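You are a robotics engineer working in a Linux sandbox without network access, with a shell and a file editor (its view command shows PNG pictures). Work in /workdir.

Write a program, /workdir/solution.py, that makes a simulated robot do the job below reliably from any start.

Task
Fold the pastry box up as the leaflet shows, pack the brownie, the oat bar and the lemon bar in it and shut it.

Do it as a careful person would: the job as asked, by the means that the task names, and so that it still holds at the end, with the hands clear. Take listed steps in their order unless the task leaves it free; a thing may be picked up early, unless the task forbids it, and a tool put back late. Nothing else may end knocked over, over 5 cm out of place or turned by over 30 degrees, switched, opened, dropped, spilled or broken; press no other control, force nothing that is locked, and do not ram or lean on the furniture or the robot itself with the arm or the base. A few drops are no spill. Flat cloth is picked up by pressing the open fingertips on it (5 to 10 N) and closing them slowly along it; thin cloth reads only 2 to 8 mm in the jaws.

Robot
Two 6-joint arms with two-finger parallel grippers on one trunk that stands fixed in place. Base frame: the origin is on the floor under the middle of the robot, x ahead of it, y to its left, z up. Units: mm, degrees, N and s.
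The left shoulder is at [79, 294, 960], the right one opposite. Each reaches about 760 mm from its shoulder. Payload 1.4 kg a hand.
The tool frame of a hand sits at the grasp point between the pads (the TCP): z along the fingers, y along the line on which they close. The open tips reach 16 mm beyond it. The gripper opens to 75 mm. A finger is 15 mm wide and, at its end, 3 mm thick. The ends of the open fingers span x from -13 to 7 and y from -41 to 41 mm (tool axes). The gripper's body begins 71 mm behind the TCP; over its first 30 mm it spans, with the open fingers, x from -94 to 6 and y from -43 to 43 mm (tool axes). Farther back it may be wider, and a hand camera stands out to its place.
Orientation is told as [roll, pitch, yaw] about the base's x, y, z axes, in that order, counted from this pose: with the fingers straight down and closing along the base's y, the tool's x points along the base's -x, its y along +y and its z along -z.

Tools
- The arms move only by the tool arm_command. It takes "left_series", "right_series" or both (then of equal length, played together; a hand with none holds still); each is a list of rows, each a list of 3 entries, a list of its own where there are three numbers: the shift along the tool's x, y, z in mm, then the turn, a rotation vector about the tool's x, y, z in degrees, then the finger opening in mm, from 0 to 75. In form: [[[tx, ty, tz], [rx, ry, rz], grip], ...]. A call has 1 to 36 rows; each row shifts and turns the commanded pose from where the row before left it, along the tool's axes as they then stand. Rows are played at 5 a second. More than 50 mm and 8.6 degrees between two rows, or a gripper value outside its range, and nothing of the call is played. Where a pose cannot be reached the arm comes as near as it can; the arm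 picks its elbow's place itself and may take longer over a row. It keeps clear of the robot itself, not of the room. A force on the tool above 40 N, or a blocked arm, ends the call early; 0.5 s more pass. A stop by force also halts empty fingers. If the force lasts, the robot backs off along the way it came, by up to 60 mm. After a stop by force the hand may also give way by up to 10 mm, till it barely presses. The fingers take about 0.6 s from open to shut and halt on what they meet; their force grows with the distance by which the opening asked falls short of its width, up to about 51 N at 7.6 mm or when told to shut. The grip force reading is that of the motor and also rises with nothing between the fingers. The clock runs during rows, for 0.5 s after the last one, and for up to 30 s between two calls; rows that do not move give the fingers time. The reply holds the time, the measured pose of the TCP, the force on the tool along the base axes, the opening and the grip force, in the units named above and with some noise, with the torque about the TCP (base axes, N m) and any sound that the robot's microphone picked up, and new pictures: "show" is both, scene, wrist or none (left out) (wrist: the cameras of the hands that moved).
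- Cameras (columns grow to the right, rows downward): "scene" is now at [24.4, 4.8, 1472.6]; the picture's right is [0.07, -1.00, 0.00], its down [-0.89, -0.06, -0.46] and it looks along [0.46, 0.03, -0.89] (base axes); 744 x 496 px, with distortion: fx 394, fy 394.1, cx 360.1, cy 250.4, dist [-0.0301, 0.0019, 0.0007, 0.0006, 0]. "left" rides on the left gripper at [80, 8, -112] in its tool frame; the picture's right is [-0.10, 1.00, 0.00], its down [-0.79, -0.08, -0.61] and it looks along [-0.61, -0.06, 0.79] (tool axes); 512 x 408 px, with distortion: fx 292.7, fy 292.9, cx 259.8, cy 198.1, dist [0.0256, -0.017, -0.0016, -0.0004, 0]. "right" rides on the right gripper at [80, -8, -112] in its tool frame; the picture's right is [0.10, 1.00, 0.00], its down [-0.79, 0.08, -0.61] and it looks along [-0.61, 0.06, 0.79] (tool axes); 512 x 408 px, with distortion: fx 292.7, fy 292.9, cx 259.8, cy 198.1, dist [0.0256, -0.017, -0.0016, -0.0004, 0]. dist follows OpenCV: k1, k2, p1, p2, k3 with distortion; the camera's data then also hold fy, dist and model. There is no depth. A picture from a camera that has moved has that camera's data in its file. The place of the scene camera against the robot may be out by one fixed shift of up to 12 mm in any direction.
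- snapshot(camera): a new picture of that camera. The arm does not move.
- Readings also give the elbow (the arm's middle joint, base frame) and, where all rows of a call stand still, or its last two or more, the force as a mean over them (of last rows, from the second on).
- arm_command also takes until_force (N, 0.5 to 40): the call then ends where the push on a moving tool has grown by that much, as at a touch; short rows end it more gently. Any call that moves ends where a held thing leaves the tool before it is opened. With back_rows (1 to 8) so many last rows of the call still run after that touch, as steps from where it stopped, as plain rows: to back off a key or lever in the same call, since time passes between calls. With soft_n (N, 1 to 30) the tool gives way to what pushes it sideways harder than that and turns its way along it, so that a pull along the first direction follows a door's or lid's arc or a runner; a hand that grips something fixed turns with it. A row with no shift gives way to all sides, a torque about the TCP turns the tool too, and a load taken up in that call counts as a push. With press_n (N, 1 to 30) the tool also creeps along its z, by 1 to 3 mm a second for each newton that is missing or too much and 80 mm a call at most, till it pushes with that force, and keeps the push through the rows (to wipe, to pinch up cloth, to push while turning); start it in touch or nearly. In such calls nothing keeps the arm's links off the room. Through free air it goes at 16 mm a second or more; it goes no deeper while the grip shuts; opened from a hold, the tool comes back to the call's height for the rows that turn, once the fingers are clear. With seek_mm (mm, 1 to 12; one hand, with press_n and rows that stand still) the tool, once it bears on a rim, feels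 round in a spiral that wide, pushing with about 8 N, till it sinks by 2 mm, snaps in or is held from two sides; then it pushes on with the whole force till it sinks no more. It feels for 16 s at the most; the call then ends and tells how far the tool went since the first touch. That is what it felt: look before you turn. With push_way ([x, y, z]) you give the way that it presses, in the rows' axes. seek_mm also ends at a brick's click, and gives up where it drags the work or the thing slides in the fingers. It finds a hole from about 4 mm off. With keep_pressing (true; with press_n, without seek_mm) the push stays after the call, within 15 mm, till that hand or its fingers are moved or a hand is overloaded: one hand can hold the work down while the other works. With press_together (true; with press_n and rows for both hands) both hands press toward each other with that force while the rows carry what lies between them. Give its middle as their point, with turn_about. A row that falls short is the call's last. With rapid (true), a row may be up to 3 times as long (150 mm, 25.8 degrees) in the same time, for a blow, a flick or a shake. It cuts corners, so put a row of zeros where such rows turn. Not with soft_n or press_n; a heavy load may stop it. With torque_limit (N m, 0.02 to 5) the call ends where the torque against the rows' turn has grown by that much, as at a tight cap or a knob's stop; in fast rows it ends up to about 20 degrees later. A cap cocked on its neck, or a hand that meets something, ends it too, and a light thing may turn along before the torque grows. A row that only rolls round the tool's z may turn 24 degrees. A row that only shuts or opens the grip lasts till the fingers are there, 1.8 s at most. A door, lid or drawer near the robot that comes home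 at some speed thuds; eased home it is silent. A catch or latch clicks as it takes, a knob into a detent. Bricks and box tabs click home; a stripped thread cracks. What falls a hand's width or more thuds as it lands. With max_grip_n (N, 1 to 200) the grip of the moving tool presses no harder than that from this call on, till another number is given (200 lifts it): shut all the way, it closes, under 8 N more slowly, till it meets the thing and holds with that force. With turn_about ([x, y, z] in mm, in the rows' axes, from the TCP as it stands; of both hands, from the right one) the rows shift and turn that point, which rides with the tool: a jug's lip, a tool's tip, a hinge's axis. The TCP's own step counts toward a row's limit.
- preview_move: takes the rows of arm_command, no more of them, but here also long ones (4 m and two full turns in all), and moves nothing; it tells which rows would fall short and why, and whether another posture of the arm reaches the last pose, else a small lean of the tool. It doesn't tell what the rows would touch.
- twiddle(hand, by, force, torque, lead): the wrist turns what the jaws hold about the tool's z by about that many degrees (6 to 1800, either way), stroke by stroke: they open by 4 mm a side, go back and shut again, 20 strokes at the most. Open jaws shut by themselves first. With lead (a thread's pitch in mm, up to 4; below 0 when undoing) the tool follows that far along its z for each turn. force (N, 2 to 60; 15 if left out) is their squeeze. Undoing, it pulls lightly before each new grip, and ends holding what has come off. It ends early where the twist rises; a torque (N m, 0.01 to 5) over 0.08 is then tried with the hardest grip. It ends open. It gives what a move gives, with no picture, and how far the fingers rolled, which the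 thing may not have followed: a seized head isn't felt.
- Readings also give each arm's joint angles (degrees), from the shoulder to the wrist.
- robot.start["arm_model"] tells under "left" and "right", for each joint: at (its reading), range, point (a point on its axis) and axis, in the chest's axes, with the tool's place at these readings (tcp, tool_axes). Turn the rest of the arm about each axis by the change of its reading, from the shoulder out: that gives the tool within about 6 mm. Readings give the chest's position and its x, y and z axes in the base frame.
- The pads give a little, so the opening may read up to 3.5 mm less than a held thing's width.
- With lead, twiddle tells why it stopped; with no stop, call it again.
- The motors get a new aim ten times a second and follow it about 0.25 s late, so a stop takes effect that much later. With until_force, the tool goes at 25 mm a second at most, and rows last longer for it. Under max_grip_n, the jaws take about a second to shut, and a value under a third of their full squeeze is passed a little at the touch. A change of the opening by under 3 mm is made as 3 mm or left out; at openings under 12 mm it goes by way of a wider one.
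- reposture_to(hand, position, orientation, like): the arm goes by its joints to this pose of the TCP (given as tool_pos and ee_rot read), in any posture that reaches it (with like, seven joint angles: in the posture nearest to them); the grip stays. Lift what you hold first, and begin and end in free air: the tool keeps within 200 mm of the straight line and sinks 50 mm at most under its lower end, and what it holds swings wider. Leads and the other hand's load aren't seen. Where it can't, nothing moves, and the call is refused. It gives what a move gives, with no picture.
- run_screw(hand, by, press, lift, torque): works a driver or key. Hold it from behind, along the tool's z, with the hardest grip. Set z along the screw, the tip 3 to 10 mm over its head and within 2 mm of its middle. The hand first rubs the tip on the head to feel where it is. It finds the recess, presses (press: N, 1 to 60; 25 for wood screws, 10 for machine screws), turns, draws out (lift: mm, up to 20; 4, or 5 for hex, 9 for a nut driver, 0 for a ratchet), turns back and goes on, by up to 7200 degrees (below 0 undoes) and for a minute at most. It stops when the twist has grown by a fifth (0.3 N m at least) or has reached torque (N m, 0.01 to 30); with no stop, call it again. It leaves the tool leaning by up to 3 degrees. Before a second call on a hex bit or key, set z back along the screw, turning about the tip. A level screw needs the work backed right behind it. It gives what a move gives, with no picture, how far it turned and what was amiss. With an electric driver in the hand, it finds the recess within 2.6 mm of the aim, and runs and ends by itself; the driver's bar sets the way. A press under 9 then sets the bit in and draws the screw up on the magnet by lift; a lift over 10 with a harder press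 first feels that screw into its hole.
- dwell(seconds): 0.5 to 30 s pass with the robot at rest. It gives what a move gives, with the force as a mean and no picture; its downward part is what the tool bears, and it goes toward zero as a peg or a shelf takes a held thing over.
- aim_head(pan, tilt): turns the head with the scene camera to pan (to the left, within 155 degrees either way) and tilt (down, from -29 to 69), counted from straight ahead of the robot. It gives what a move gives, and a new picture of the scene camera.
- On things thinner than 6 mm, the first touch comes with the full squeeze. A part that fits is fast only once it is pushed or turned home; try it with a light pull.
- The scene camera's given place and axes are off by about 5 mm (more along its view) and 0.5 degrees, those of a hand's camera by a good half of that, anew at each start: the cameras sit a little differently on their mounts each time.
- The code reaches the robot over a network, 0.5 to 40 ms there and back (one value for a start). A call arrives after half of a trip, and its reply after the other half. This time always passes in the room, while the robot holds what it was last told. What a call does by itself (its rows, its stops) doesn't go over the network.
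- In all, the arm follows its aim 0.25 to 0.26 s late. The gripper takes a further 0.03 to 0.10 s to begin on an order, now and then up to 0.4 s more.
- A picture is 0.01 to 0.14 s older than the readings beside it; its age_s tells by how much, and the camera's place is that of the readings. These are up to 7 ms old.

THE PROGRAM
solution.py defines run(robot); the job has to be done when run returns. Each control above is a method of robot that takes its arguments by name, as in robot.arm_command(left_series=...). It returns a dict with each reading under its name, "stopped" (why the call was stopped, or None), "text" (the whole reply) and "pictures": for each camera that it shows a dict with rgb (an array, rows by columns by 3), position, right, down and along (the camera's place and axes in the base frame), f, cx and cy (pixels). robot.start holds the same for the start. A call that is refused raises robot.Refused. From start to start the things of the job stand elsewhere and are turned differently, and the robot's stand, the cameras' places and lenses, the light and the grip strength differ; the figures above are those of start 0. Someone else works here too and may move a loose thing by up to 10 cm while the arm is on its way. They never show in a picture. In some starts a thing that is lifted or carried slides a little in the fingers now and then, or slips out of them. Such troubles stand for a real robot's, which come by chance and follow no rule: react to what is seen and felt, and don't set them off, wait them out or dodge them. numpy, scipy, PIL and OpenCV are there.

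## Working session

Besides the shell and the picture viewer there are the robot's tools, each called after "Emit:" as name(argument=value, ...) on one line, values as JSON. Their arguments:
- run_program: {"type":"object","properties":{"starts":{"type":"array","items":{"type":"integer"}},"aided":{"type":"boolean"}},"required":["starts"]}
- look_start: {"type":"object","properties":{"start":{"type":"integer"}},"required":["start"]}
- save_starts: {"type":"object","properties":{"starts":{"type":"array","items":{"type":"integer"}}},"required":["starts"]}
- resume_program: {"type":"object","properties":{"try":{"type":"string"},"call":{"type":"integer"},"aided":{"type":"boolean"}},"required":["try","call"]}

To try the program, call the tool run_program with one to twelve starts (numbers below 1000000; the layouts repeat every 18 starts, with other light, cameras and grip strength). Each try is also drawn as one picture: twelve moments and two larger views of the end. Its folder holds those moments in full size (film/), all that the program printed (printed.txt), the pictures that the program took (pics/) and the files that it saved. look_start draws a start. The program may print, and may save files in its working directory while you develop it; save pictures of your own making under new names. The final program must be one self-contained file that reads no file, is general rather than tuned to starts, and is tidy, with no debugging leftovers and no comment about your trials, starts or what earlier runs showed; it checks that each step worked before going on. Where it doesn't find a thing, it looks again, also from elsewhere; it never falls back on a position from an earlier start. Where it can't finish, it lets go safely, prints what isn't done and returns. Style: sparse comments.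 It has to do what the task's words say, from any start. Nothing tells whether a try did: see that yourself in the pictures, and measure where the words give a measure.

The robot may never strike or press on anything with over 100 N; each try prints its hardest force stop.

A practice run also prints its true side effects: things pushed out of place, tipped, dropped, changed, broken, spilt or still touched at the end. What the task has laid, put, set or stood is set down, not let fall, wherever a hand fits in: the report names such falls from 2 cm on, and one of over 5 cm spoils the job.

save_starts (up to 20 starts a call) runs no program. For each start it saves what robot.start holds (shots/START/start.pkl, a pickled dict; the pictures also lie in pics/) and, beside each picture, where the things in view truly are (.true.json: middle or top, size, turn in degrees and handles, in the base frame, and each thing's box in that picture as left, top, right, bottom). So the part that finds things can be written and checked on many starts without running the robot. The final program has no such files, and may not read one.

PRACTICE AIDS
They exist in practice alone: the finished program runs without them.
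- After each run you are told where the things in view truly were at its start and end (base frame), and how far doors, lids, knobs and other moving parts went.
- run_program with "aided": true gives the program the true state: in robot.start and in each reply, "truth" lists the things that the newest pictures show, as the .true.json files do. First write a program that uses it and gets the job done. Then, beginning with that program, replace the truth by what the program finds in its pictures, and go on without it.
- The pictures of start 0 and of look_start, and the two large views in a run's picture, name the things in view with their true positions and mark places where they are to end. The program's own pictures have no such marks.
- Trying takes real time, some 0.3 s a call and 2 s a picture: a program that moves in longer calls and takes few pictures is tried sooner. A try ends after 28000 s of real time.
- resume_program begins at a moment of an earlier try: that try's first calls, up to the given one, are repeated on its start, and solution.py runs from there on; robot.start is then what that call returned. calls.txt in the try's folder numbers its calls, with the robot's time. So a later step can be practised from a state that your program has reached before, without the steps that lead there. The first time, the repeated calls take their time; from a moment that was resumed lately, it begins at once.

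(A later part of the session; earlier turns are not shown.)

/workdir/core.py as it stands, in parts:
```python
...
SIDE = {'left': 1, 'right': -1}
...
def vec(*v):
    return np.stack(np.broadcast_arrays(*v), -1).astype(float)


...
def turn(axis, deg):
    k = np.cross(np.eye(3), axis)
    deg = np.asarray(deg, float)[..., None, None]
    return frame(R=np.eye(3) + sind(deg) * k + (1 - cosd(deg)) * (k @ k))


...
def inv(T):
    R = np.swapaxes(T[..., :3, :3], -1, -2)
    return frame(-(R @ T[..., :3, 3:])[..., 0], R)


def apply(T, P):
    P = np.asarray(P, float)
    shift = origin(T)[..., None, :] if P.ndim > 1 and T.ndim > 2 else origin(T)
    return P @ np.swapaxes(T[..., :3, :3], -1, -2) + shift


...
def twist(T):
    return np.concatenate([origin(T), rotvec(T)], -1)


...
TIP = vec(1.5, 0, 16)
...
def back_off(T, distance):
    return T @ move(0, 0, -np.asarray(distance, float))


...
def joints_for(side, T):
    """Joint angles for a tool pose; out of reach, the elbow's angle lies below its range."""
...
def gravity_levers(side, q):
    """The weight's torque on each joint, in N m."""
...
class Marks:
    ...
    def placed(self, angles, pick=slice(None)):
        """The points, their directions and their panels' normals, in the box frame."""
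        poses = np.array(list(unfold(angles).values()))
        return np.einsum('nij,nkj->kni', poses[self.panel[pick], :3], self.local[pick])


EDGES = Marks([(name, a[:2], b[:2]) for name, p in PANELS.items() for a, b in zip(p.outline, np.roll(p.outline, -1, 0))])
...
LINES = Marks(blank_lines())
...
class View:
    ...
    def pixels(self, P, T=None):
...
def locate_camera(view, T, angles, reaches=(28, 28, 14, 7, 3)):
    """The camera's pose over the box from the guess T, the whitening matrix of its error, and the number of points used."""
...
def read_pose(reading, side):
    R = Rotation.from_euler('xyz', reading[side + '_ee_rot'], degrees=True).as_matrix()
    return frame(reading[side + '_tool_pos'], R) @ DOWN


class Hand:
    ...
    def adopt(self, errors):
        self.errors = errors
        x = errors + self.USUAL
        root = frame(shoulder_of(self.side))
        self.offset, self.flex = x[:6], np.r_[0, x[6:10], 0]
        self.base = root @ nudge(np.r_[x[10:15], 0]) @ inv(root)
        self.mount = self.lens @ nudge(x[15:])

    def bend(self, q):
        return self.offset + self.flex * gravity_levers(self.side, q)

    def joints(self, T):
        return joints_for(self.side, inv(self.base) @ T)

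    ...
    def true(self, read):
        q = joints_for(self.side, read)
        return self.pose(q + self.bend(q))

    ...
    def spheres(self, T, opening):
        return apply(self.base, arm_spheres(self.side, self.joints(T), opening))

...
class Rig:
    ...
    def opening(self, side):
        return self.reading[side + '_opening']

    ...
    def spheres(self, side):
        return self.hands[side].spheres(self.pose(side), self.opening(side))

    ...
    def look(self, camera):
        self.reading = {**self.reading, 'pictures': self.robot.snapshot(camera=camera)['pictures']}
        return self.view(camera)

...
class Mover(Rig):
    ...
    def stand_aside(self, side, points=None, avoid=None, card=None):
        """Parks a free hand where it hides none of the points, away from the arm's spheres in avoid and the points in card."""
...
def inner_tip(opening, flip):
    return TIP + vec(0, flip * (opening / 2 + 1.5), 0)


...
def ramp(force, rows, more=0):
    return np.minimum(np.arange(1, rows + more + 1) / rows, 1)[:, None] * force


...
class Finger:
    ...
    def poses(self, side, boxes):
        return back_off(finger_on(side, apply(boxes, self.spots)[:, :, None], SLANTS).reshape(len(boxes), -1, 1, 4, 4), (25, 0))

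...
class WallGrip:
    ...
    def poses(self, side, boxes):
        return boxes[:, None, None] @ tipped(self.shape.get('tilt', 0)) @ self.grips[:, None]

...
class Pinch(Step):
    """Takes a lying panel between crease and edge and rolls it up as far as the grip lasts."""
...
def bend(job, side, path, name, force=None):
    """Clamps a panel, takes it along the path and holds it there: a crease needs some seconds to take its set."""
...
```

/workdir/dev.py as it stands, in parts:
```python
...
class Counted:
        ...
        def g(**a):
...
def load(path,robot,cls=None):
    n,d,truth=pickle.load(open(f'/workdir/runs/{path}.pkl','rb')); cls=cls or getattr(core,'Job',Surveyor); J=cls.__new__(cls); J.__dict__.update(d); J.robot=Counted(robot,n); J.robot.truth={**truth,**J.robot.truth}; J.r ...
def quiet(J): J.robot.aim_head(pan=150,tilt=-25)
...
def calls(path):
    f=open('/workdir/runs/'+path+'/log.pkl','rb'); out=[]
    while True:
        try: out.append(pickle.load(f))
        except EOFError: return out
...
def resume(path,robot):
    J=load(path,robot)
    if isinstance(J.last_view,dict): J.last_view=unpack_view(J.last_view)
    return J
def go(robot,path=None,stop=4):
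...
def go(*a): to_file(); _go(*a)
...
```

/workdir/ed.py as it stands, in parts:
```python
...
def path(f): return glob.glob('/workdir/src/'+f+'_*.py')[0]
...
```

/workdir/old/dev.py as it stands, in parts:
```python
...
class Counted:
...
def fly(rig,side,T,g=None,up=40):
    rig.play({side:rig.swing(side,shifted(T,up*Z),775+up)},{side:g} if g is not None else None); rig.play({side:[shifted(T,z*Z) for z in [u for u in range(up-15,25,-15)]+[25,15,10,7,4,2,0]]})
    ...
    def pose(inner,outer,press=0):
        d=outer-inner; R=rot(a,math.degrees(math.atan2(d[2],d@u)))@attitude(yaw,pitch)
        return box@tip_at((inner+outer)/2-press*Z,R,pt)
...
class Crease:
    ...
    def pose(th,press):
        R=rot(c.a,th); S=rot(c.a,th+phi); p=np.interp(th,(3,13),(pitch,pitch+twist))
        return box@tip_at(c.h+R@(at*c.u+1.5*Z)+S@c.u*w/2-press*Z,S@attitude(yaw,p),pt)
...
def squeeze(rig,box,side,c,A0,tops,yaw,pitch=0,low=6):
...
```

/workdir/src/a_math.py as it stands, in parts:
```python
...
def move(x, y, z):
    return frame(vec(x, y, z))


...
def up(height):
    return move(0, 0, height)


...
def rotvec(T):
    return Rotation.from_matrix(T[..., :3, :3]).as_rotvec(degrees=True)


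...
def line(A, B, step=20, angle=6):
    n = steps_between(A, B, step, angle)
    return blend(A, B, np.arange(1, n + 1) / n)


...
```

View /workdir/v/a.png

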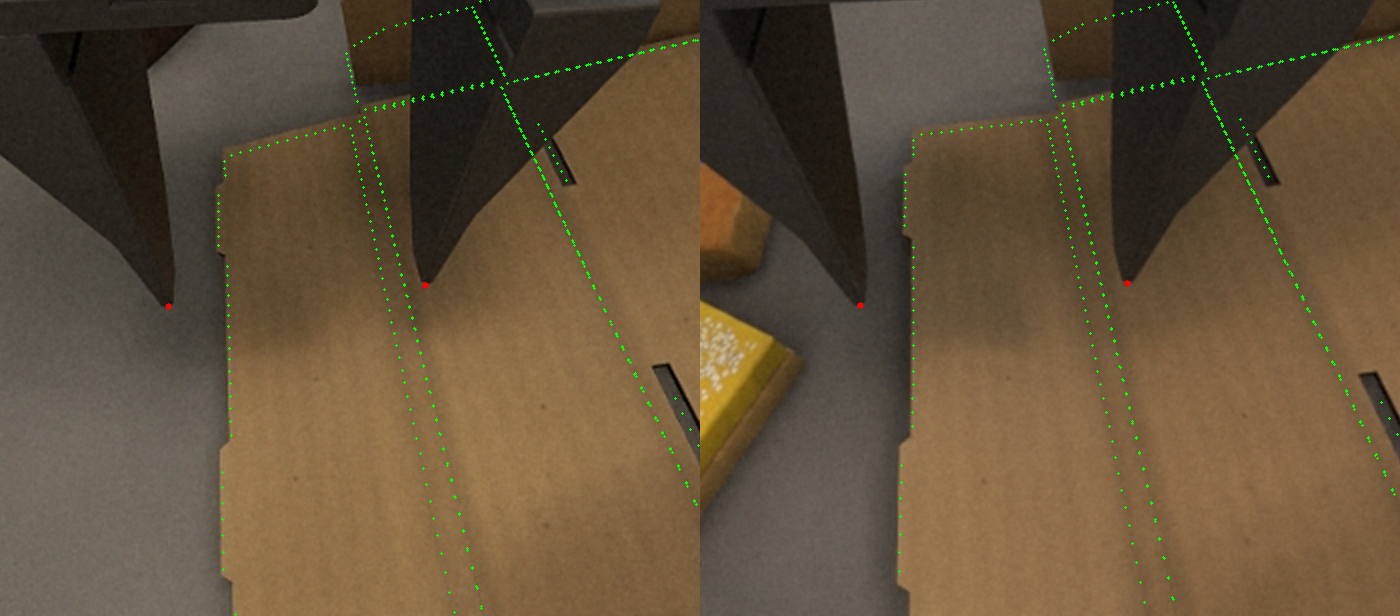

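```bash
cd /workdir && cat > tips.py <<'EOF'
# tips.py run ck side a b: both fingertips in the box frame
from dev import *
run,ck,side,a,b=sys.argv[1:6]
d=pickle.load(open('runs/%s/ck%04d.pkl'%(run,int(ck)),'rb'))[1]; h=d['hands'][side]
for n,k,arg,r,cmd in calls(run):
    if int(a)<=n<=int(b) and 'left_tool_pos' in r and k!='snapshot':
        T=inv(d['box'])@h.true(read_pose(r,side)); o=r[side+'_opening']
        print(n,*[apply(T,TIP+Y*s*o/2) for s in (1,-1)],'o %.1f g %.1f'%(o,r[side+'_gripper_force']),np.round(d['box'][:3,:3].T@r[side+'_ft_force']),r.get('heard') or '')
EOF
python3 tips.py 105_start38 269 left 272 280; python3 tips.py 105_start38 286 left 289 290;python3 tips.py 105_start38 326 left 329 345; echo; python3 tips.py 105_start65 280 left 283 291
```

```text
272 [   9.7 -219.7    2.9] [   9.6 -159.9    5.2] o 59.8 g 0.1 [1. 3. 3.] 
273 [   9.3 -216.9   -3.4] [   9.3 -157.2   -0.2] o 59.8 g 0.1 [-0. -1. 24.] 
274 [  10.3 -215.5   -3.3] [  10.3 -156.4   -0.3] o 59.2 g 13.6 [-1. -3. 24.] 
275 [   9.2 -211.8    3. ] [   9.2 -152.7   -0.4] o 59.2 g 12.8 [-3. -1. 23.] 
276 [   8.4 -208.2    6. ] [   8.3 -149.4   -0.7] o 59.2 g 12.3 [-2. -0. 24.] 
277 [   8.1 -205.9    8.6] [   8.1 -148.    -1.9] o 58.8 g 10.9 [-2. -0. 25.] 
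278 [   7.8 -204.8   12. ] [   7.7 -147.7   -2.1] o 58.8 g 10.8 [-1.  1. 25.] 
279 [   7.7 -203.2   16. ] [   7.6 -147.6   -2. ] o 58.5 g 9.3 [-2.  2. 25.] 
280 [   7.5 -201.5   19. ] [   7.4 -148.5   -2.3] o 57.1 g 9.3 [-1.  2. 25.] 
289 [   8.3 -220.1    5.3] [   8.2 -160.4    7.9] o 59.8 g 0.1 [-1.  1.  4.] 
290 [   7.8 -219.9    2.4] [   7.6 -160.2    5.1] o 59.8 g 0.0 [-1. -2.  6.] 
329 [   9.2 -220.1    2.8] [   9.2 -160.7    5.6] o 59.5 g 0.0 [-1.  0.  3.] 
330 [   8.7 -216.8   -3.6] [   8.4 -157.4   -0.3] o 59.5 g 0.0 [-0. -1. 23.] 
331 [   8.5 -215.3   -3.2] [   8.4 -158.3   -0.3] o 57.1 g 13.4 [-1. -1. 23.] 
332 [   7.  -210.8    3. ] [   6.8 -153.8   -0.3] o 57.1 g 12.9 [-3. -1. 24.] 
333 [   6.3 -207.3    5.2] [   6.1 -150.9   -1.2] o 56.8 g 11.9 [-2.  0. 25.] 
334 [   6.2 -205.2    8.1] [   6.  -149.3   -1.8] o 56.8 g 11.3 [-2.  1. 25.] 
335 [   6.1 -203.9   11.3] [   5.9 -149.    -1.9] o 56.4 g 10.7 [-2.  1. 25.] 
336 [   6.1 -202.5   15.2] [   5.9 -148.8   -2.1] o 56.4 g 9.7 [-3.  2. 24.] 
337 [   5.9 -201.1   19.1] [   6.1 -150.    -1.7] o 55.1 g 12.0 [-2.  4. 27.] 
338 [   5.5 -198.4   20.6] [   5.8 -148.6   -3.1] o 55.1 g 10.0 [-3.  4. 28.] 
339 [   6.2 -196.    23.2] [   6.4 -148.4   -3.7] o 54.7 g 8.9 [-3.  5. 28.] 
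340 [   5.2 -194.1   26.3] [   5.4 -149.1   -3.8] o 54.1 g 13.7 [-2.  5. 27.] 
341 [   5.2 -192.8   29.3] [   5.4 -150.6   -3.9] o 53.7 g 10.9 [-2.  6. 26.] 
342 [   4.8 -190.4   32.3] [   4.9 -151.3   -3.5] o 53.0 g 8.5 [-2.  5. 22.] 
343 [   4.7 -186.    31.3] [   4.6 -152.3   -3.8] o 48.6 g 13.2 [-2.  1. 18.] 
344 [   4.4 -183.1   33. ] [   4.3 -152.    -4.3] o 48.6 g 14.1 [-1. -2. 15.] 
345 [   4.3 -181.3   34.2] [   4.2 -152.3   -4.7] o 48.6 g 13.5 [-2. -1. 17.] 

283 [  10.8 -218.6    1.7] [  10.8 -159.2    4.3] o 59.5 g 0.0 [0. 0. 1.] 
284 [  11.2 -216.3   -3.7] [  11.2 -157.    -0.6] o 59.4 g 0.1 [-2. -1. 23.] 
285 [  11.4 -209.5   -4.6] [  11.4 -157.7   -1.5] o 51.9 g 13.4 [ 0. -4. 24.] 
286 [  11.2 -210.4    3.6] [  11.1 -158.7   -0.2] o 51.8 g 12.8 [-1. -2. 23.] 
287 [  11.2 -209.2    6.5] [  11.1 -158.    -0.4] o 51.7 g 12.0 [-1. -2. 23.] 
288 [  10.4 -208.1   10. ] [  10.4 -157.6   -0.3] o 51.5 g 10.8 [ 0. -1. 22.] 
289 [  11.4 -206.5   13.3] [  11.3 -156.9   -0.1] o 51.4 g 10.1 [ 0.  0. 21.] 
290 [  10.3 -204.2   16. ] [  10.3 -155.7   -0.6] o 51.2 g 10.0 [ 0.  0. 23.] 
291 [  10.7 -202.2   18.7] [  10.7 -155.1   -1.2] o 51.1 g 9.6 [-0.  2. 24.] 
```

```bash
cd /workdir && cat > t9.py <<'EOF'
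from dev import *
import glob
for run in ['105_start37','105_start38','105_start40','105_start42','105_start49','105_start65']:
    d=pickle.load(open(sorted(glob.glob('runs/%s/ck*.pkl'%run))[-1],'rb'))[1]
    for side,h in d['hands'].items():
        read,seen,whiten=(np.array(c) for c in zip(*h.shots)); q=joints_for(side,read); g=gravity_levers(side,q); x0=h.errors.copy()
        def errors(x):
            h.adopt(x[:21]); b=h.bend(q)
            if len(x)>21: b=b+np.r_[0,x[21:25],0]*np.tanh(g/0.05)
            return np.concatenate([(whiten@twist(inv(seen)@h.pose(q+b)@h.mount)[...,None]).ravel(),(x[:21]-np.r_[np.zeros(15),x0[15:]])/np.r_[h.SPREAD[:15],.5,.5,.5,.1,.1,.1],x[21:]/1.0])
        f0=least_squares(errors,x0); f1=least_squares(errors,np.r_[x0,0,0,0,0])
        print(run[-2:],side,len(read),'%.0f %.0f'%(2*f0.cost,2*f1.cost),f1.x[21:].round(2).tolist(),'g3',np.sort(g[:,3])[[0,1,-1]].round(2).tolist(),'g4',np.sort(g[:,4])[[0,-1]].round(2).tolist(),'flex',(f0.x[6:10]+h.USUAL[6:10]).round(2).tolist())
    if run[-2:] in('38','65'):
        d=pickle.load(open('runs/%s/ck%s.pkl'%(run,'0269' if run[-2:]=='38' else '0280'),'rb'))[1]; h=d['hands']['left']; st=Pinch(d['angles'],'inner')
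        print([gravity_levers('left',h.joints(d['box']@st.pose(-10,-1,l,57)))[3].round(2) for l in (0,12,27)])
EOF
python3 t9.py
```

```text
37 left 14 106 100 [-0.04, -0.21, -0.08, 0.18] g3 [-0.66, -0.57, 0.79] g4 [-0.2, 0.22] flex [0.04, 0.04, 0.44, 0.13]
37 right 13 109 104 [0.05, 0.43, -0.05, 0.16] g3 [-0.46, -0.42, 0.84] g4 [-0.22, 0.21] flex [0.04, 0.17, 0.31, 0.15]
38 left 11 374 318 [-0.87, -1.04, 0.35, 0.11] g3 [-0.56, -0.41, 0.92] g4 [-0.21, 0.2] flex [0.12, 0.1, 0.51, 0.03]
38 right 22 108 106 [-0.54, 0.56, -0.05, 0.05] g3 [0.47, 0.48, 0.95] g4 [-0.05, 0.07] flex [0.08, 0.09, 0.41, 0.07]
[np.float64(-0.09), np.float64(0.24), np.float64(0.64)]
40 left 11 34 31 [0.21, -0.42, -0.06, 0.11] g3 [-0.58, -0.49, 0.75] g4 [-0.2, 0.21] flex [0.03, 0.06, 0.42, 0.11]
40 right 13 62 61 [-0.37, 0.2, 0.13, 0.02] g3 [-0.0, 0.04, 1.01] g4 [-0.04, 0.07] flex [0.06, 0.11, 0.45, 0.05]
42 left 12 47 39 [-0.24, 0.29, 0.17, 0.11] g3 [-0.54, -0.51, 0.84] g4 [-0.19, 0.22] flex [0.04, 0.08, 0.41, 0.13]
42 right 21 144 137 [-0.87, 0.45, 0.19, 0.1] g3 [-0.03, 0.46, 0.94] g4 [-0.05, 0.06] flex [0.09, 0.18, 0.48, 0.08]
49 left 13 69 66 [0.09, -0.07, 0.09, 0.18] g3 [-0.53, -0.47, 0.89] g4 [-0.21, 0.2] flex [0.04, 0.05, 0.42, 0.09]
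49 right 13 263 260 [-0.69, -0.56, -0.07, 0.05] g3 [-0.28, -0.01, 1.0] g4 [-0.05, 0.2] flex [0.1, 0.27, 0.43, 0.09]
65 left 13 40 39 [0.23, -0.05, -0.03, 0.11] g3 [-0.56, -0.55, 0.78] g4 [-0.2, 0.19] flex [0.03, 0.08, 0.38, 0.11]
65 right 13 78 77 [-0.44, 0.07, 0.11, 0.03] g3 [-0.0, 0.02, 0.98] g4 [-0.06, 0.04] flex [0.09, 0.17, 0.4, 0.05]
[np.float64(-0.1), np.float64(0.23), np.float64(0.63)]
```

```bash
cd /workdir && cat > solution.py <<'EOF'
import sys; sys.path.insert(0,'/workdir')
from dev import *
def run(robot):
    J=resume('105_start38/ck0269',robot); side='left'; st=Pinch(J.angles,'inner'); h=J.hands[side]; ims=[]
    def pose(lean,o=52.5): return J.box@st.pose(-10,-1,lean,o)
    def shot(tag):
        v=J.look(side); o=J.opening(side); im=cv2.resize(v.rgb,None,fx=2,fy=2,interpolation=cv2.INTER_CUBIC)
        for M in EDGES,LINES:
            P=apply(J.box,M.placed(J.angles)[0]); P=P[apply(inv(v.T),P)[:,2]>30]
            for u in v.pixels(P): cv2.circle(im,tuple((u*2).astype(int)),1,(0,255,0),-1)
        for s in (1,-1):
            u=v.pixels(vec(6,s*(o/2+0.9),16),h.mount); cv2.circle(im,tuple((u*2).astype(int)),3,(255,0,0),-1)
        ims.append(im[::-1,::-1][330:730,250:750]); T=inv(J.box)@J.pose(side)
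        print(tag,*[apply(T,TIP+Y*s*o/2) for s in (1,-1)],o,J.squeeze(side),J.reading[side+'_ft_force'])
    J.stand_aside('right',avoid=h.spheres(J.box@st.poses[0],st.openings))
    J.fly(side,back_off(pose(0,59.5),30),59.5); shot('hover')
    J.go(side,back_off(pose(0,59.5),[20,13,8,6])); shot('low')
    J.go(side,back_off(pose(0,59.5),[4,1.5,0])); shot('touch')
    J.go(side,pose(0,59.5),force=ramp(-22*Z,5,2)); shot('pressed')
    J.go(side,pose(0,52.5+vec(4,0,0,0,0,0)),45.5,-22*Z,max_grip_n=14); shot('closed')
    leans=np.arange(1.0,16); J.go(side,pose(leans),force=-22*Z,point=TIP+(inner_tip(52.5,-1)-TIP)*np.minimum(leans/3,1)[:,None]); shot('rolled')
    cv2.imwrite('a.png',np.vstack([np.hstack(ims[:3]),np.hstack(ims[3:])])[...,::-1]); quiet(J)
EOF
```

```text
(no output)
```

Emit:
resume_program(try="105_start38", call=269, aided=true)

```text
start 38: the program ran to its end; ended at 640 s after 13 calls; force stops 0; side effects: bake box front is still touched; bake box inner is still touched; picture: runs/107_start38/film.png
truly, at the start (base frame, mm): pastry box middle [286.0, 210.0, 741.0], turned 75.0 degrees; brownie middle [563.0, -30.0, 752.0], turned 125.0 degrees; pastry box inside top [285.0, 210.0, 743.0], turned 75.0 degrees; oat bar middle [406.0, -30.0, 751.0], turned 30.0 degrees; lemon bar middle [585.0, 156.0, 750.0], turned 17.0 degrees; pastry box left side middle [256.0, 94.0, 741.0], turned to 0.0 degrees (shut 90.0, open 0.0); pastry box front wall middle [407.0, 179.0, 741.0], turned to -0.0 degrees (shut 90.0, open 0.0); pastry box left front ear middle [375.0, 64.0, 741.0], turned to -0.0 degrees (shut 90.0, open 0.0); pastry box right side middle [316.0, 325.0, 741.0], turned to -0.0 degrees (shut 90.0, open 0.0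); pastry box wall top middle [436.0, 171.0, 741.0], turned to -0.0 degrees (shut 90.0, open 0.0); pastry box right front ear middle [435.0, 294.0, 741.0], turned to -0.0 degrees (shut 90.0, open 0.0); pastry box inner wall middle [466.0, 163.0, 741.0], turned to -0.0 degrees (shut 90.0, open 0.0); pastry box back wall middle [166.0, 241.0, 741.0], turned to -0.0 degrees (shut 90.0, open 0.0); pastry box right back ear middle [198.0, 356.0, 741.0], turned to 0.0 degrees (shut 90.0, open 0.0); box leaflet middle [433.0, 561.0, 873.0], turned -34.0 degrees; lid middle [719.0, 316.0, 856.0], turned -45.0 degrees
truly, at the end (base frame, mm): pastry box middle [362.0, 213.0, 742.0], turned 76.0 degrees; pastry box inside top [360.0, 214.0, 743.0], turned 76.0 degrees; oat bar middle [406.0, -30.0, 751.0], turned 30.0 degrees; lemon bar middle [492.0, -118.0, 750.0], turned -43.0 degrees; pastry box inner wall middle [541.0, 170.0, 750.0], turned to 7.7 degrees (shut 90.0, open 0.0); pastry box wall top middle [512.0, 177.0, 742.0], turned to 7.9 degrees (shut 90.0, open 0.0); pastry box front wall middle [482.0, 184.0, 741.0], turned to -0.1 degrees (shut 90.0, open 0.0); pastry box right front ear middle [504.0, 281.0, 769.0], turned to -12.9 degrees (shut 90.0, open 0.0); pastry box left front ear middle [457.0, 88.0, 769.0], turned to -12.7 degrees (shut 90.0, open 0.0); pastry box right side middle [384.0, 304.0, 769.0], turned to 86.9 degrees (shut 90.0, open 0.0); pastry box left side middle [340.0, 123.0, 769.0], turned to 87.4 degrees (shut 90.0, open 0.0); pastry box back wall middle [241.0, 243.0, 742.0], turned to -0.1 degrees (shut 90.0, open 0.0); pastry box left back ear middle [220.0, 146.0, 769.0], turned to -12.7 degrees (shut 90.0, open 0.0); box leaflet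 middle [433.0, 561.0, 873.0], turned -34.0 degrees
truly, parts that move: pastry box left side turns from 90 (shut) to 0 (open) degrees: 0 at the start, 0 to 148 on the way, 87.4 at the end; pastry box front wall turns from 90 (shut) to 0 (open) degrees: -0 at the start, -0.1 to 0.3 on the way, -0.1 at the end; pastry box left front ear turns from 90 (shut) to 0 (open) degrees: -0 at the start, -27.8 to -0 on the way, -12.7 at the end; pastry box right side turns from 90 (shut) to 0 (open) degrees: -0 at the start, -0 to 148.3 on the way, 86.9 at the end; pastry box wall top turns from 90 (shut) to 0 (open) degrees: -0 at the start, -0.1 to 7.9 on the way, 7.9 at the end; pastry box right front ear turns from 90 (shut) to 0 (open) degrees: -0 at the start, -28.2 to -0 on the way, -12.9 at the end; pastry box inner wall turns from 90 (shut) to 0 (open) degrees: -0 at the start, -0 to 7.7 on the way, 7.7 at the end; pastry box back wall turns from 90 (shut) to 0 (open) degrees: -0 at the start, -0.2 to 0.6 on the way, -0.1 at the end
hover [   9.7 -219.9   30.6] [   9.6 -160.2   33. ] 59.8 0.0 [-0.8, 0.2, 1.4]
low [   9.5 -219.5    8.2] [   9.5 -159.8   10.7] 59.8 0.1 [-2.6, 1.3, 0.3]
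touch [   9.6 -220.1    3.2] [   9.5 -160.4    5.4] 59.8 0.0 [2.8, -2.3, 3.7]
pressed [  10.  -217.    -3.4] [  10.2 -157.3   -0.3] 59.8 0.0 [0.5, -0.6, 23.5]
closed [  10.4 -215.7   -3.7] [  10.6 -156.6   -0.8] 59.2 13.3 [3.8, -2.2, 23.2]
rolled [   8.2 -206.8    9.8] [   8.2 -149.    -1. ] 58.8 10.2 [-0.4, -3.2, 24.0]
```

View /workdir/runs/107_start38/a.png

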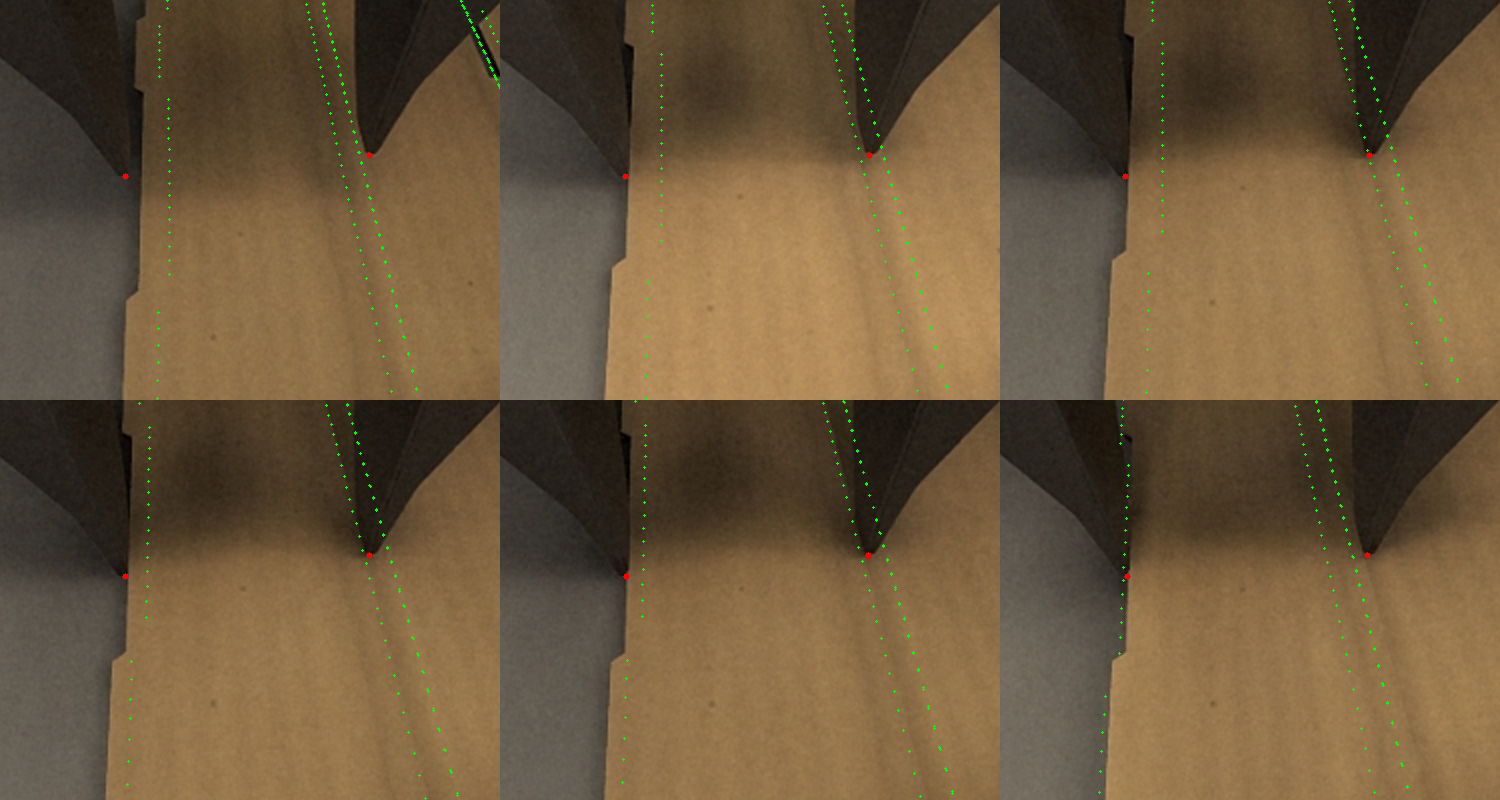

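```bash
cd /workdir && cat > t9.py <<'EOF'
from dev import *
import glob
for run,side in (('105_start38','left'),('105_start49','right'),('105_start37','left'),('105_start42','right')):
    d=pickle.load(open(sorted(glob.glob('runs/%s/ck*.pkl'%run))[-1],'rb'))[1]; h=d['hands'][side]
    C=calls(run); Q=np.array([joints_for(side,read_pose(c[3],side)) for c in C if 'left_tool_pos' in c[3]])
    print(run,side)
    for read,seen,W in h.shots:
        q=joints_for(side,read); g=gravity_levers(side,q); b=h.bend(q)
        f=least_squares(lambda x:np.r_[W@twist(inv(seen)@h.pose(q+b+x)@h.mount),x/1.0],np.zeros(6))
        e0=W@twist(inv(seen)@h.pose(q+b)@h.mount)
        i=np.flatnonzero(abs(Q-q).max(1)<0.02)[0]
        if e0@e0>9: print(' %3.0f %3.0f'%(e0@e0,2*f.cost),f.x.round(2).tolist(),'g',g[1:5].round(2).tolist(),'dq',(Q[i]-Q[i-1]).round().tolist())
EOF
python3 t9.py
```

```text
105_start38 left
  12   0 [-0.14, -0.16, 0.23, -0.41, 0.11, 0.01] g [8.81, 4.15, -0.27, 0.2] dq [19.0, 23.0, -36.0, 3.0, -3.0, 11.0]
  10   0 [-0.25, 0.01, 0.01, -0.17, 0.03, -0.13] g [9.52, 4.48, 0.12, -0.03] dq [41.0, 3.0, -1.0, -17.0, 25.0, 6.0]
  10   0 [0.31, -0.2, 0.29, -0.12, 0.06, 0.11] g [4.58, 3.8, 0.12, 0.01] dq [-8.0, 26.0, -9.0, 14.0, 3.0, 19.0]
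  10   0 [-0.09, 0.06, -0.26, 0.32, 0.16, 0.31] g [9.15, 4.43, 0.13, 0.01] dq [14.0, 31.0, -45.0, 13.0, -0.0, 3.0]
 387  13 [0.17, -0.7, 1.77, 0.69, -0.78, -0.63] g [11.98, 4.9, 0.12, -0.01] dq [47.0, 49.0, -80.0, 11.0, 22.0, 64.0]
105_start49 right
 172  11 [0.62, -1.06, 1.97, -0.61, -0.26, 0.4] g [12.11, 4.78, -0.01, -0.02] dq [51.0, 70.0, -78.0, 7.0, -1.0, -50.0]
  10   0 [-0.15, 0.33, -0.16, -0.14, -0.04, -0.03] g [7.76, 5.35, 0.93, -0.05] dq [7.0, -36.0, 48.0, -44.0, 5.0, 23.0]
  17   1 [-0.18, -0.44, 0.43, -0.08, -0.27, -0.14] g [4.28, 5.3, 1.0, -0.01] dq [7.0, -37.0, 45.0, -25.0, 0.0, 1.0]
   9   1 [-0.13, 0.17, -0.52, 0.37, 0.05, -0.18] g [11.16, 4.81, 0.13, 0.02] dq [1.0, 61.0, -74.0, 48.0, -1.0, 49.0]
  41   1 [0.24, -0.39, 0.59, 0.09, -0.05, 0.22] g [11.85, 4.9, 0.13, 0.02] dq [-13.0, 8.0, -15.0, 7.0, 0.0, 0.0]
105_start37 left
  11   1 [-0.15, 0.2, -0.34, 0.52, -0.16, -0.03] g [7.96, 3.93, -0.14, -0.01] dq [24.0, -24.0, 45.0, -36.0, 25.0, 3.0]
  10   0 [0.41, -0.18, 0.06, 0.1, 0.19, 0.31] g [3.14, 4.97, 0.69, 0.08] dq [-44.0, -2.0, 1.0, 1.0, -12.0, 53.0]
   9   0 [0.16, 0.08, -0.09, 0.19, 0.03, 0.35] g [7.84, 3.91, -0.14, 0.04] dq [7.0, 43.0, -38.0, 26.0, 7.0, 22.0]
  13   0 [-0.16, -0.16, 0.05, 0.13, 0.28, -0.03] g [9.51, 4.01, -0.53, 0.21] dq [-14.0, 31.0, -20.0, 4.0, -26.0, -52.0]
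  23   0 [-0.3, -0.02, -0.03, 0.15, 0.08, -0.46] g [9.5, 4.0, -0.53, 0.21] dq [8.0, 28.0, -45.0, 12.0, -3.0, 11.0]
105_start42 right
  11   2 [-0.02, 0.49, -0.88, 0.47, 0.01, -0.02] g [11.41, 5.56, 0.8, 0.06] dq [20.0, 16.0, -27.0, 10.0, -0.0, 1.0]
  11   1 [-0.11, -0.38, 0.44, -0.03, -0.16, -0.16] g [12.33, 5.59, 0.8, 0.06] dq [-18.0, 11.0, -19.0, 9.0, 1.0, 0.0]
  13   1 [-0.23, 0.3, -0.58, 0.26, -0.19, -0.08] g [12.3, 5.59, 0.8, -0.04] dq [7.0, 45.0, -54.0, -23.0, 4.0, -27.0]
  10   1 [0.13, 0.46, -0.78, 0.44, 0.02, 0.03] g [11.41, 5.57, 0.8, 0.06] dq [19.0, 4.0, -8.0, 4.0, 0.0, 1.0]
  11   0 [0.12, -0.16, 0.09, 0.13, 0.45, 0.36] g [12.27, 5.59, 0.8, 0.06] dq [-14.0, 10.0, -18.0, 8.0, 0.0, -0.0]
```

```bash
cd /workdir && cat src/a_math.py | sed -n '/^def solve/,/^def search/p'; cat > solution.py <<'EOF'
import sys; sys.path.insert(0,'/workdir')
from dev import *
def run(robot):
    J=resume('105_start38/ck0269',robot); side='left'; st=Pinch(J.angles,'inner'); h=J.hands[side]
    def pose(lean,o=52.5): return J.box@st.pose(-10,-1,lean,o)
    def shot(tag):
        v=J.look(side); T0=inv(J.box)@v.T; T,W,n=locate_camera(v,T0,J.angles,(28,20,14,7,3)); p=apply(inv(h.mount),TIP)
        q=np.delete(J.reading[side+'_joint angles'],2)
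        print(tag,n,apply(T,p)-apply(T0,p),T0[:3,:3]@rotvec(inv(T0)@T),'q',q,'g3 %.2f'%gravity_levers(side,q)[3],J.reading[side+'_ft_torque'])
    J.stand_aside('right',avoid=h.spheres(J.box@st.poses[0],st.openings))
    J.fly(side,back_off(pose(0,59.5),30),59.5); shot('hover')
    for l in (4,8,12,20,30,20,12,8,4,0,-4,-8,-4,0,4,12):
        J.go(side,line(h.aim,up(35)@pose(l,59.5),10,3)); shot(l)
    J.go(side,line(h.aim,up(35)@pose(0,59.5),10,3)); shot(0)
    for dx in (-20,-40,-70,-40,-20,0):
        J.go(side,line(h.aim,move(dx,0,35)@pose(0,59.5),10,3)); shot('dx%d'%dx)
    quiet(J)
EOF
```

```text
def solve(errors, spread, soft, start=None, rounds=4):
    """Robust Gauss-Newton fit; spread is how far each unknown is expected to lie from zero."""
    spread = np.asarray(spread, float)
    x = np.zeros(len(spread)) if start is None else np.array(start, float)
    for _ in range(rounds):
        e = errors(x)
        J = np.array([(errors(x + d) - e) / 1e-3 for d in np.eye(len(x)) * 1e-3]).T
        w = 1 / (1 + (e / soft) ** 2) ** 2 / (4 * soft) ** 2
        x = x - np.linalg.solve(J.T @ (J * w[:, None]) + np.diag(spread ** -2), J.T @ (w * e) + x / spread ** 2)
    return x
```

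Emit:
resume_program(try="105_start38", call=269)

```text
start 38: the program crashed; ended at 642 s after 24 calls; force stops 0; side effects: none; picture: runs/108_start38/film.png
truly, at the start (base frame, mm): pastry box middle [286.0, 210.0, 741.0], turned 75.0 degrees; brownie middle [563.0, -30.0, 752.0], turned 125.0 degrees; pastry box inside top [285.0, 210.0, 743.0], turned 75.0 degrees; oat bar middle [406.0, -30.0, 751.0], turned 30.0 degrees; lemon bar middle [585.0, 156.0, 750.0], turned 17.0 degrees; pastry box left side middle [256.0, 94.0, 741.0], turned to 0.0 degrees (shut 90.0, open 0.0); pastry box front wall middle [407.0, 179.0, 741.0], turned to -0.0 degrees (shut 90.0, open 0.0); pastry box left front ear middle [375.0, 64.0, 741.0], turned to -0.0 degrees (shut 90.0, open 0.0); pastry box right side middle [316.0, 325.0, 741.0], turned to -0.0 degrees (shut 90.0, open 0.0); pastry box wall top middle [436.0, 171.0, 741.0], turned to -0.0 degrees (shut 90.0, open 0.0); pastry box right front ear middle [435.0, 294.0, 741.0], turned to -0.0 degrees (shut 90.0, open 0.0); pastry box inner wall middle [466.0, 163.0, 741.0], turned to -0.0 degrees (shut 90.0, open 0.0); pastry box back wall middle [166.0, 241.0, 741.0], turned to -0.0 degrees (shut 90.0, open 0.0); pastry box right back ear middle [198.0, 356.0, 741.0], turned to 0.0 degrees (shut 90.0, open 0.0); box leaflet middle [433.0, 561.0, 873.0], turned -34.0 degrees; lid middle [719.0, 316.0, 856.0], turned -45.0 degrees
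truly, at the end (base frame, mm): pastry box middle [362.0, 213.0, 742.0], turned 76.0 degrees; brownie middle [563.0, -30.0, 752.0], turned 125.0 degrees; pastry box inside top [360.0, 214.0, 743.0], turned 76.0 degrees; oat bar middle [406.0, -30.0, 751.0], turned 30.0 degrees; lemon bar middle [492.0, -118.0, 750.0], turned -43.0 degrees; pastry box inner wall middle [542.0, 170.0, 742.0], turned to 0.1 degrees (shut 90.0, open 0.0); pastry box wall top middle [512.0, 177.0, 742.0], turned to 0.2 degrees (shut 90.0, open 0.0); pastry box front wall middle [482.0, 184.0, 742.0], turned to 0.2 degrees (shut 90.0, open 0.0); pastry box right front ear middle [503.0, 281.0, 769.0], turned to -12.9 degrees (shut 90.0, open 0.0); pastry box left front ear middle [457.0, 88.0, 769.0], turned to -12.7 degrees (shut 90.0, open 0.0); pastry box right side middle [384.0, 304.0, 769.0], turned to 86.9 degrees (shut 90.0, open 0.0); pastry box left side middle [340.0, 123.0, 769.0], turned to 87.5 degrees (shut 90.0, open 0.0); lid middle [719.0, 316.0, 856.0], turned -45.0 degrees; lid middle [802.0, 231.0, 856.0], turned 35.0 degrees; pastry box back wall middle [241.0, 243.0, 742.0], turned to -0.1 degrees (shut 90.0, open 0.0); pastry box left back ear middle [220.0, 146.0, 769.0], turned to -12.7 degrees (shut 90.0, open 0.0)
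truly, parts that move: pastry box left side turns from 90 (shut) to 0 (open) degrees: 0 at the start, 0 to 87.5 on the way, 87.5 at the end; pastry box front wall turns from 90 (shut) to 0 (open) degrees: -0 at the start, -0 to 0.2 on the way, 0.2 at the end; pastry box left front ear turns from 90 (shut) to 0 (open) degrees: -0 at the start, -12.7 to -0 on the way, -12.7 at the end; pastry box right side turns from 90 (shut) to 0 (open) degrees: -0 at the start, -0 to 86.9 on the way, 86.9 at the end; pastry box wall top turns from 90 (shut) to 0 (open) degrees: -0 at the start, -0 to 0.2 on the way, 0.2 at the end; pastry box right front ear turns from 90 (shut) to 0 (open) degrees: -0 at the start, -12.9 to -0 on the way, -12.9 at the end; pastry box inner wall turns from 90 (shut) to 0 (open) degrees: -0 at the start, -0 to 0.1 on the way, 0.1 at the end; pastry box back wall turns from 90 (shut) to 0 (open) degrees: -0 at the start, -0.1 to -0 on the way, -0.1 at the end
hover 51 [-1.4  7.1 -2.4] [ 0.8  0.3 -0.1] q [ 20.7  61.4  55.3  59.9  91.1 -85.4] g3 0.09 [0.01, 0.0, 0.04]
4 55 [-0.2  4.6 -2.6] [ 0.6  0.1 -0.1] q [ 20.9  55.9  64.7  52.6  91.5 -85.2] g3 0.18 [-0.05, 0.04, -0.01]
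8 59 [ 0.5  1.6 -2. ] [ 0.4  0.3 -0.1] q [ 21.   51.2  73.2  44.6  92.  -85.1] g3 0.30 [0.02, 0.03, -0.01]
12 60 [ 1.4 -0.9 -1.5] [ 0.3  0.1 -0.1] q [ 21.3  47.2  80.4  37.5  92.4 -84.9] g3 0.40 [-0.02, 0.03, 0.01]
20 56 [ 1.7 -0.7 -1.2] [ 0.1  0.1 -0.1] q [ 21.6  40.3  93.6  23.5  93.4 -84.9] g3 0.61 [-0.02, 0.06, -0.01]
30 53 [ 1.6  0.1 -0.4] [ 0.1 -0.   0.1] q [ 22.2  33.9 108.5   4.9  94.6 -84.8] g3 0.85 [0.04, 0.04, -0.02]
20 57 [-0.  -1.1  0.8] [-0.1  0.2 -0.3] q [ 21.8  40.   94.4  22.3  93.8 -84.8] g3 0.62 [0.06, 0.02, 0.02]
12 58 [ 0.2 -1.  -0.1] [-0.1  0.2 -0.3] q [ 21.3  46.8  81.1  36.7  92.7 -84.9] g3 0.42 [0.01, 0.0, 0.01]
8 59 [-0.4  1.  -0.8] [ 0.2  0.2 -0.2] q [ 21.1  51.   73.1  44.7  92.2 -84.9] g3 0.30 [0.0, -0.08, 0.01]
4 57 [-0.8  3.7 -1.6] [ 0.5  0.2 -0.2] q [ 20.9  55.4  64.9  52.4  91.7 -85.2] g3 0.20 [-0.01, 0.02, 0.01]
0 51 [-1.9  6.8 -2.7] [ 0.7  0.4 -0.2] q [ 20.8  61.   54.9  60.9  91.2 -85.3] g3 0.09 [-0.02, -0.04, 0.0]
-4 40 [0.8 6.5 1.7] [ 1.1 -0.  -0.6] q [ 20.5  67.9  42.4  70.4  90.7 -85.5] g3 -0.02 [0.03, -0.02, 0.05]
Traceback (most recent call last):
  File "solution.py", line 13, in run
    J.go(side,line(h.aim,up(35)@pose(l,59.5),10,3)); shot(l)
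    ~~~~^^^^^^^^^^^^^^^^^^^^^^^^^^^^^^^^^^^^^^^^^^^
  File "/workdir/core.py", line 1038, in go
    self.play({side: path}, None if grip is None else {side: grip}, **options)
    ~~~~~~~~~^^^^^^^^^^^^^^^^^^^^^^^^^^^^^^^^^^^^^^^^^^^^^^^^^^^^^^^^^^^^^^^^^
  File "/workdir/core.py", line 978, in play
    commands = {side: self.hands[side].as_read(aims[side]) for side in SIDE}
                      ~~~~~~~~~~~~~~~~~~~~~~~~^^^^^^^^^^^^
  File "/workdir/core.py", line 925, in as_read
    raise Failed(f'the {self.side} hand cannot reach that far')
core.Failed: the left hand cannot reach that far
```

```bash
cd /workdir && cat > t9.py <<'EOF'
from dev import *
import glob
rows=[]
for run in sorted(glob.glob('runs/09[4-9]*')+glob.glob('runs/10[05]*')):
    cks=sorted(glob.glob(run+'/ck*.pkl'))
    if not cks or int(cks[0][-8:-4])>130: continue
    d=pickle.load(open(cks[-1],'rb'))[1]
    for side,h in d['hands'].items():
        for read,seen,W in h.shots:
            q=joints_for(side,read); M=h.true(read)@h.mount; p=apply(inv(h.mount),TIP)
            e0=W@twist(inv(seen)@M); dp=apply(seen,p)-apply(M,p); az=-SIDE[side]*q[0]; R=turn(Z,az)[:3,:3]
            rows.append((run[5:8]+run[-2:]+side[0],q,e0@e0,R.T@dp,R.T@M[:3,:3]@rotvec(inv(M)@seen),gravity_levers(side,q)[3]))
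print(len(rows))
for r in sorted(rows,key=lambda r:r[1][2]):
    if r[1][2]<72 or r[2]>45 or r[1][3]>62: print(r[0],r[1].round().astype(int)[1:],'%.0f'%r[2],r[3],'%.1f'%r[4][1],'%.2f'%r[5])
EOF
python3 t9.py | cut -c1-90 | head -70
```

```text
332
10537r [74 23 85 92 51] 43 [ 0.9 -1.3 -2.1] 0.4 -0.09
09436r [72 28 81 90 -3] 6 [-1.4  0.7 -0.2] -0.1 -0.07
10549l [71 31 79 90  3] 1 [-0.1 -0.3 -0.1] -0.1 -0.04
09443l [70 34 81 88 52] 297 [ 4.8  4.  -4.4] 0.4 -0.15
09436l [69 34 81 89 48] 24 [ 1.9  2.7 -0.3] 0.3 -0.12
09436r [68 35 77 89 47] 7 [-0.9 -0.9 -0.7] 0.1 -0.03
10565r [62 36 62 90 -1] 6 [-0.1 -1.3 -0.7] -0.0 0.53
10549r [ 68  37  75  90 -50] 172 [-4.   6.1  0.2] 0.1 -0.01
10542r [ 61  37  49  94 -29] 2 [ 0.  -0.8  0.3] 0.0 0.82
10540r [66 39 72 87 50] 1 [-0.5  0.2 -0.1] 0.1 0.07
10540l [66 39 76 89 47] 2 [-0.   0.4  0.6] 0.2 -0.07
10542r [61 39 48 85 28] 8 [ 0.3  1.6 -0.6] 0.0 0.80
09647l [66 40 74 90  2] 3 [-0.2 -0.9  0.1] 0.1 -0.06
09433r [66 40 73 91  3] 7 [-0.   0.5  1.2] 0.2 0.00
09647r [ 65  40  74  90 -50] 1 [-0.3 -0.2 -0. ] -0.0 -0.00
09429l [66 40 74 90  1] 2 [-0.5 -0.6  0.2] -0.2 -0.05
09622l [66 40 75 89 47] 2 [-0.3  0.3  0.4] 0.2 -0.06
10565l [66 40 74 90  1] 2 [ 0.2 -0.2  0.1] -0.0 -0.05
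10542r [ 60  41  48  93 -30] 6 [ 0.3  1.5 -0.9] -0.1 0.80
10540l [65 41 75 89 47] 2 [-0.7 -0.5 -0.3] -0.0 -0.07
10565r [ 64  43  73  90 -50] 2 [ 0.2 -0.  -0.3] -0.0 -0.00
09436r [64 43 74 89 47] 10 [ 1.8 -0.4 -0.5] -0.2 -0.04
09631l [ 64  43  72  90 -47] 1 [-0.2 -0.2  0. ] -0.1 -0.01
10538r [58 43 59 88 -3] 5 [-0.   1.4  0.4] 0.0 0.49
10538r [58 43 59 88 -3] 3 [ 0.1 -0.8 -0.4] -0.0 0.49
10542r [58 43 47 85 28] 11 [-1.3 -0.9  1. ] -0.1 0.80
09647r [64 44 71 90 48] 3 [-0.1  0.9  0.2] 0.1 0.02
09443l [ 64  44  72  89 -50] 2 [-0.1  0.1  0.4] 0.0 -0.00
09429r [64 44 71 90 49] 1 [-0.2 -0.4 -0. ] 0.1 0.02
09429r [ 63  44  72  90 -50] 1 [-0.1 -0.2 -0.3] -0.0 -0.00
10542r [ 58  44  47  93 -29] 13 [ 0.9 -1.9  0.1] 0.1 0.80
10538l [63 44 67 91 -1] 387 [-11.   -3.6  -1.2] 0.7 0.12
09436l [64 44 75 89 50] 16 [-1.6  1.5 -0.7] 0.0 -0.12
10542r [57 45 46 85 28] 11 [-0.5  0.1  0.7] 0.1 0.80
10537r [ 63  45  74  92 -50] 6 [-0.6 -0.3  0.9] 0.1 -0.10
09622r [ 63  45  71  90 -50] 3 [ 0.5 -0.2  0.1] -0.1 -0.00
10565r [63 46 70 90 49] 1 [-0.2  0.4 -0.1] -0.0 0.03
10542r [63 46 71 89 48] 4 [ 0.3 -0.5  0.1] -0.1 -0.03
09630l [ 62  46  70  90 -51] 3 [ 0.   0.4 -0.1] 0.3 0.01
10549r [61 48 66 91 53] 41 [-2.5  2.2  0.7] 0.2 0.13
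10537r [56 48 60 92  1] 6 [0.2 1.6 0.1] 0.0 0.40
09630r [55 49 56 90 -1] 1 [-0.4 -0.1  0.3] 0.1 0.52
09647r [61 49 69 90 48] 4 [0.7 0.7 0. ] 0.0 0.01
09622r [61 49 68 88  0] 2 [-0.6 -0.3 -0.1] 0.1 0.03
09630r [55 49 55 90 -1] 3 [-0.1  0.4  0.7] 0.0 0.52
10540r [ 61  50  69  90 -50] 2 [0.5 0.  0. ] 0.0 -0.00
09429r [61 50 68 90 49] 9 [0.7 1.6 0.2] -0.0 0.02
09631r [60 50 64 90  3] 6 [-0.4 -1.2  0.1] -0.0 0.11
10549r [59 50 64 90  3] 6 [ 0.3 -1.1 -0.5] -0.0 0.12
10565r [60 51 67 90 49] 3 [0.6 0.7 0.4] 0.2 0.02
10540r [60 51 66 88  0] 1 [ 0.1 -0.3 -0.1] 0.0 0.04
10565l [60 51 69 90  1] 4 [-1.  -0.4  0. ] -0.4 -0.05
09631l [59 53 68 90 52] 3 [-0.3  0.1  0.2] 0.2 -0.02
09433r [58 54 66 91 52] 4 [ 0.9 -0.6  0.3] 0.2 0.03
09631r [ 58  55  66  90 -50] 32 [-0.9  2.7 -0.4] -0.4 -0.00
09433l [ 57  56  66  90 -49] 17 [-0.8  1.8  1.3] 0.4 0.03
09443r [ 58  56  64  88 -46] 3 [-0.2  0.7  0.3] 0.1 0.05
09433r [ 58  56  66  90 -48] 5 [-0.6  0.3 -0.3] -0.3 -0.00
09443l [ 51  56  45  92 -27] 1 [0.5 0.  0.1] 0.0 0.71
10540r [50 57 38 84 29] 4 [-0.5  0.3  1.2] 0.0 0.89
09433l [57 57 64 90 51] 2 [-0.1 -0.6 -0.2] -0.1 0.04
10549r [57 57 61 91 53] 3 [-0.6 -0.1  0.5] -0.4 0.12
10538r [50 58 53 88 -3] 5 [ 1.5  1.5 -0.3] 0.3 0.48
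10538r [50 58 53 88 -3] 4 [0.  1.1 0.8] 0.0 0.47
09631r [56 58 61 91 54] 2 [-0.5 -0.1 -0.1] 0.2 0.11
10538r [49 59 53 88 -3] 2 [ 1.   0.5 -0.4] -0.0 0.48
10538r [50 60 52 88 -3] 6 [-0.4  1.3  0.9] 0.0 0.48
09436r [49 60 54 90 -3] 2 [0.6 0.2 0.7] -0.1 0.44
09630r [49 60 51 90  0] 4 [ 0.  -0.   0.1] 0.2 0.52
```

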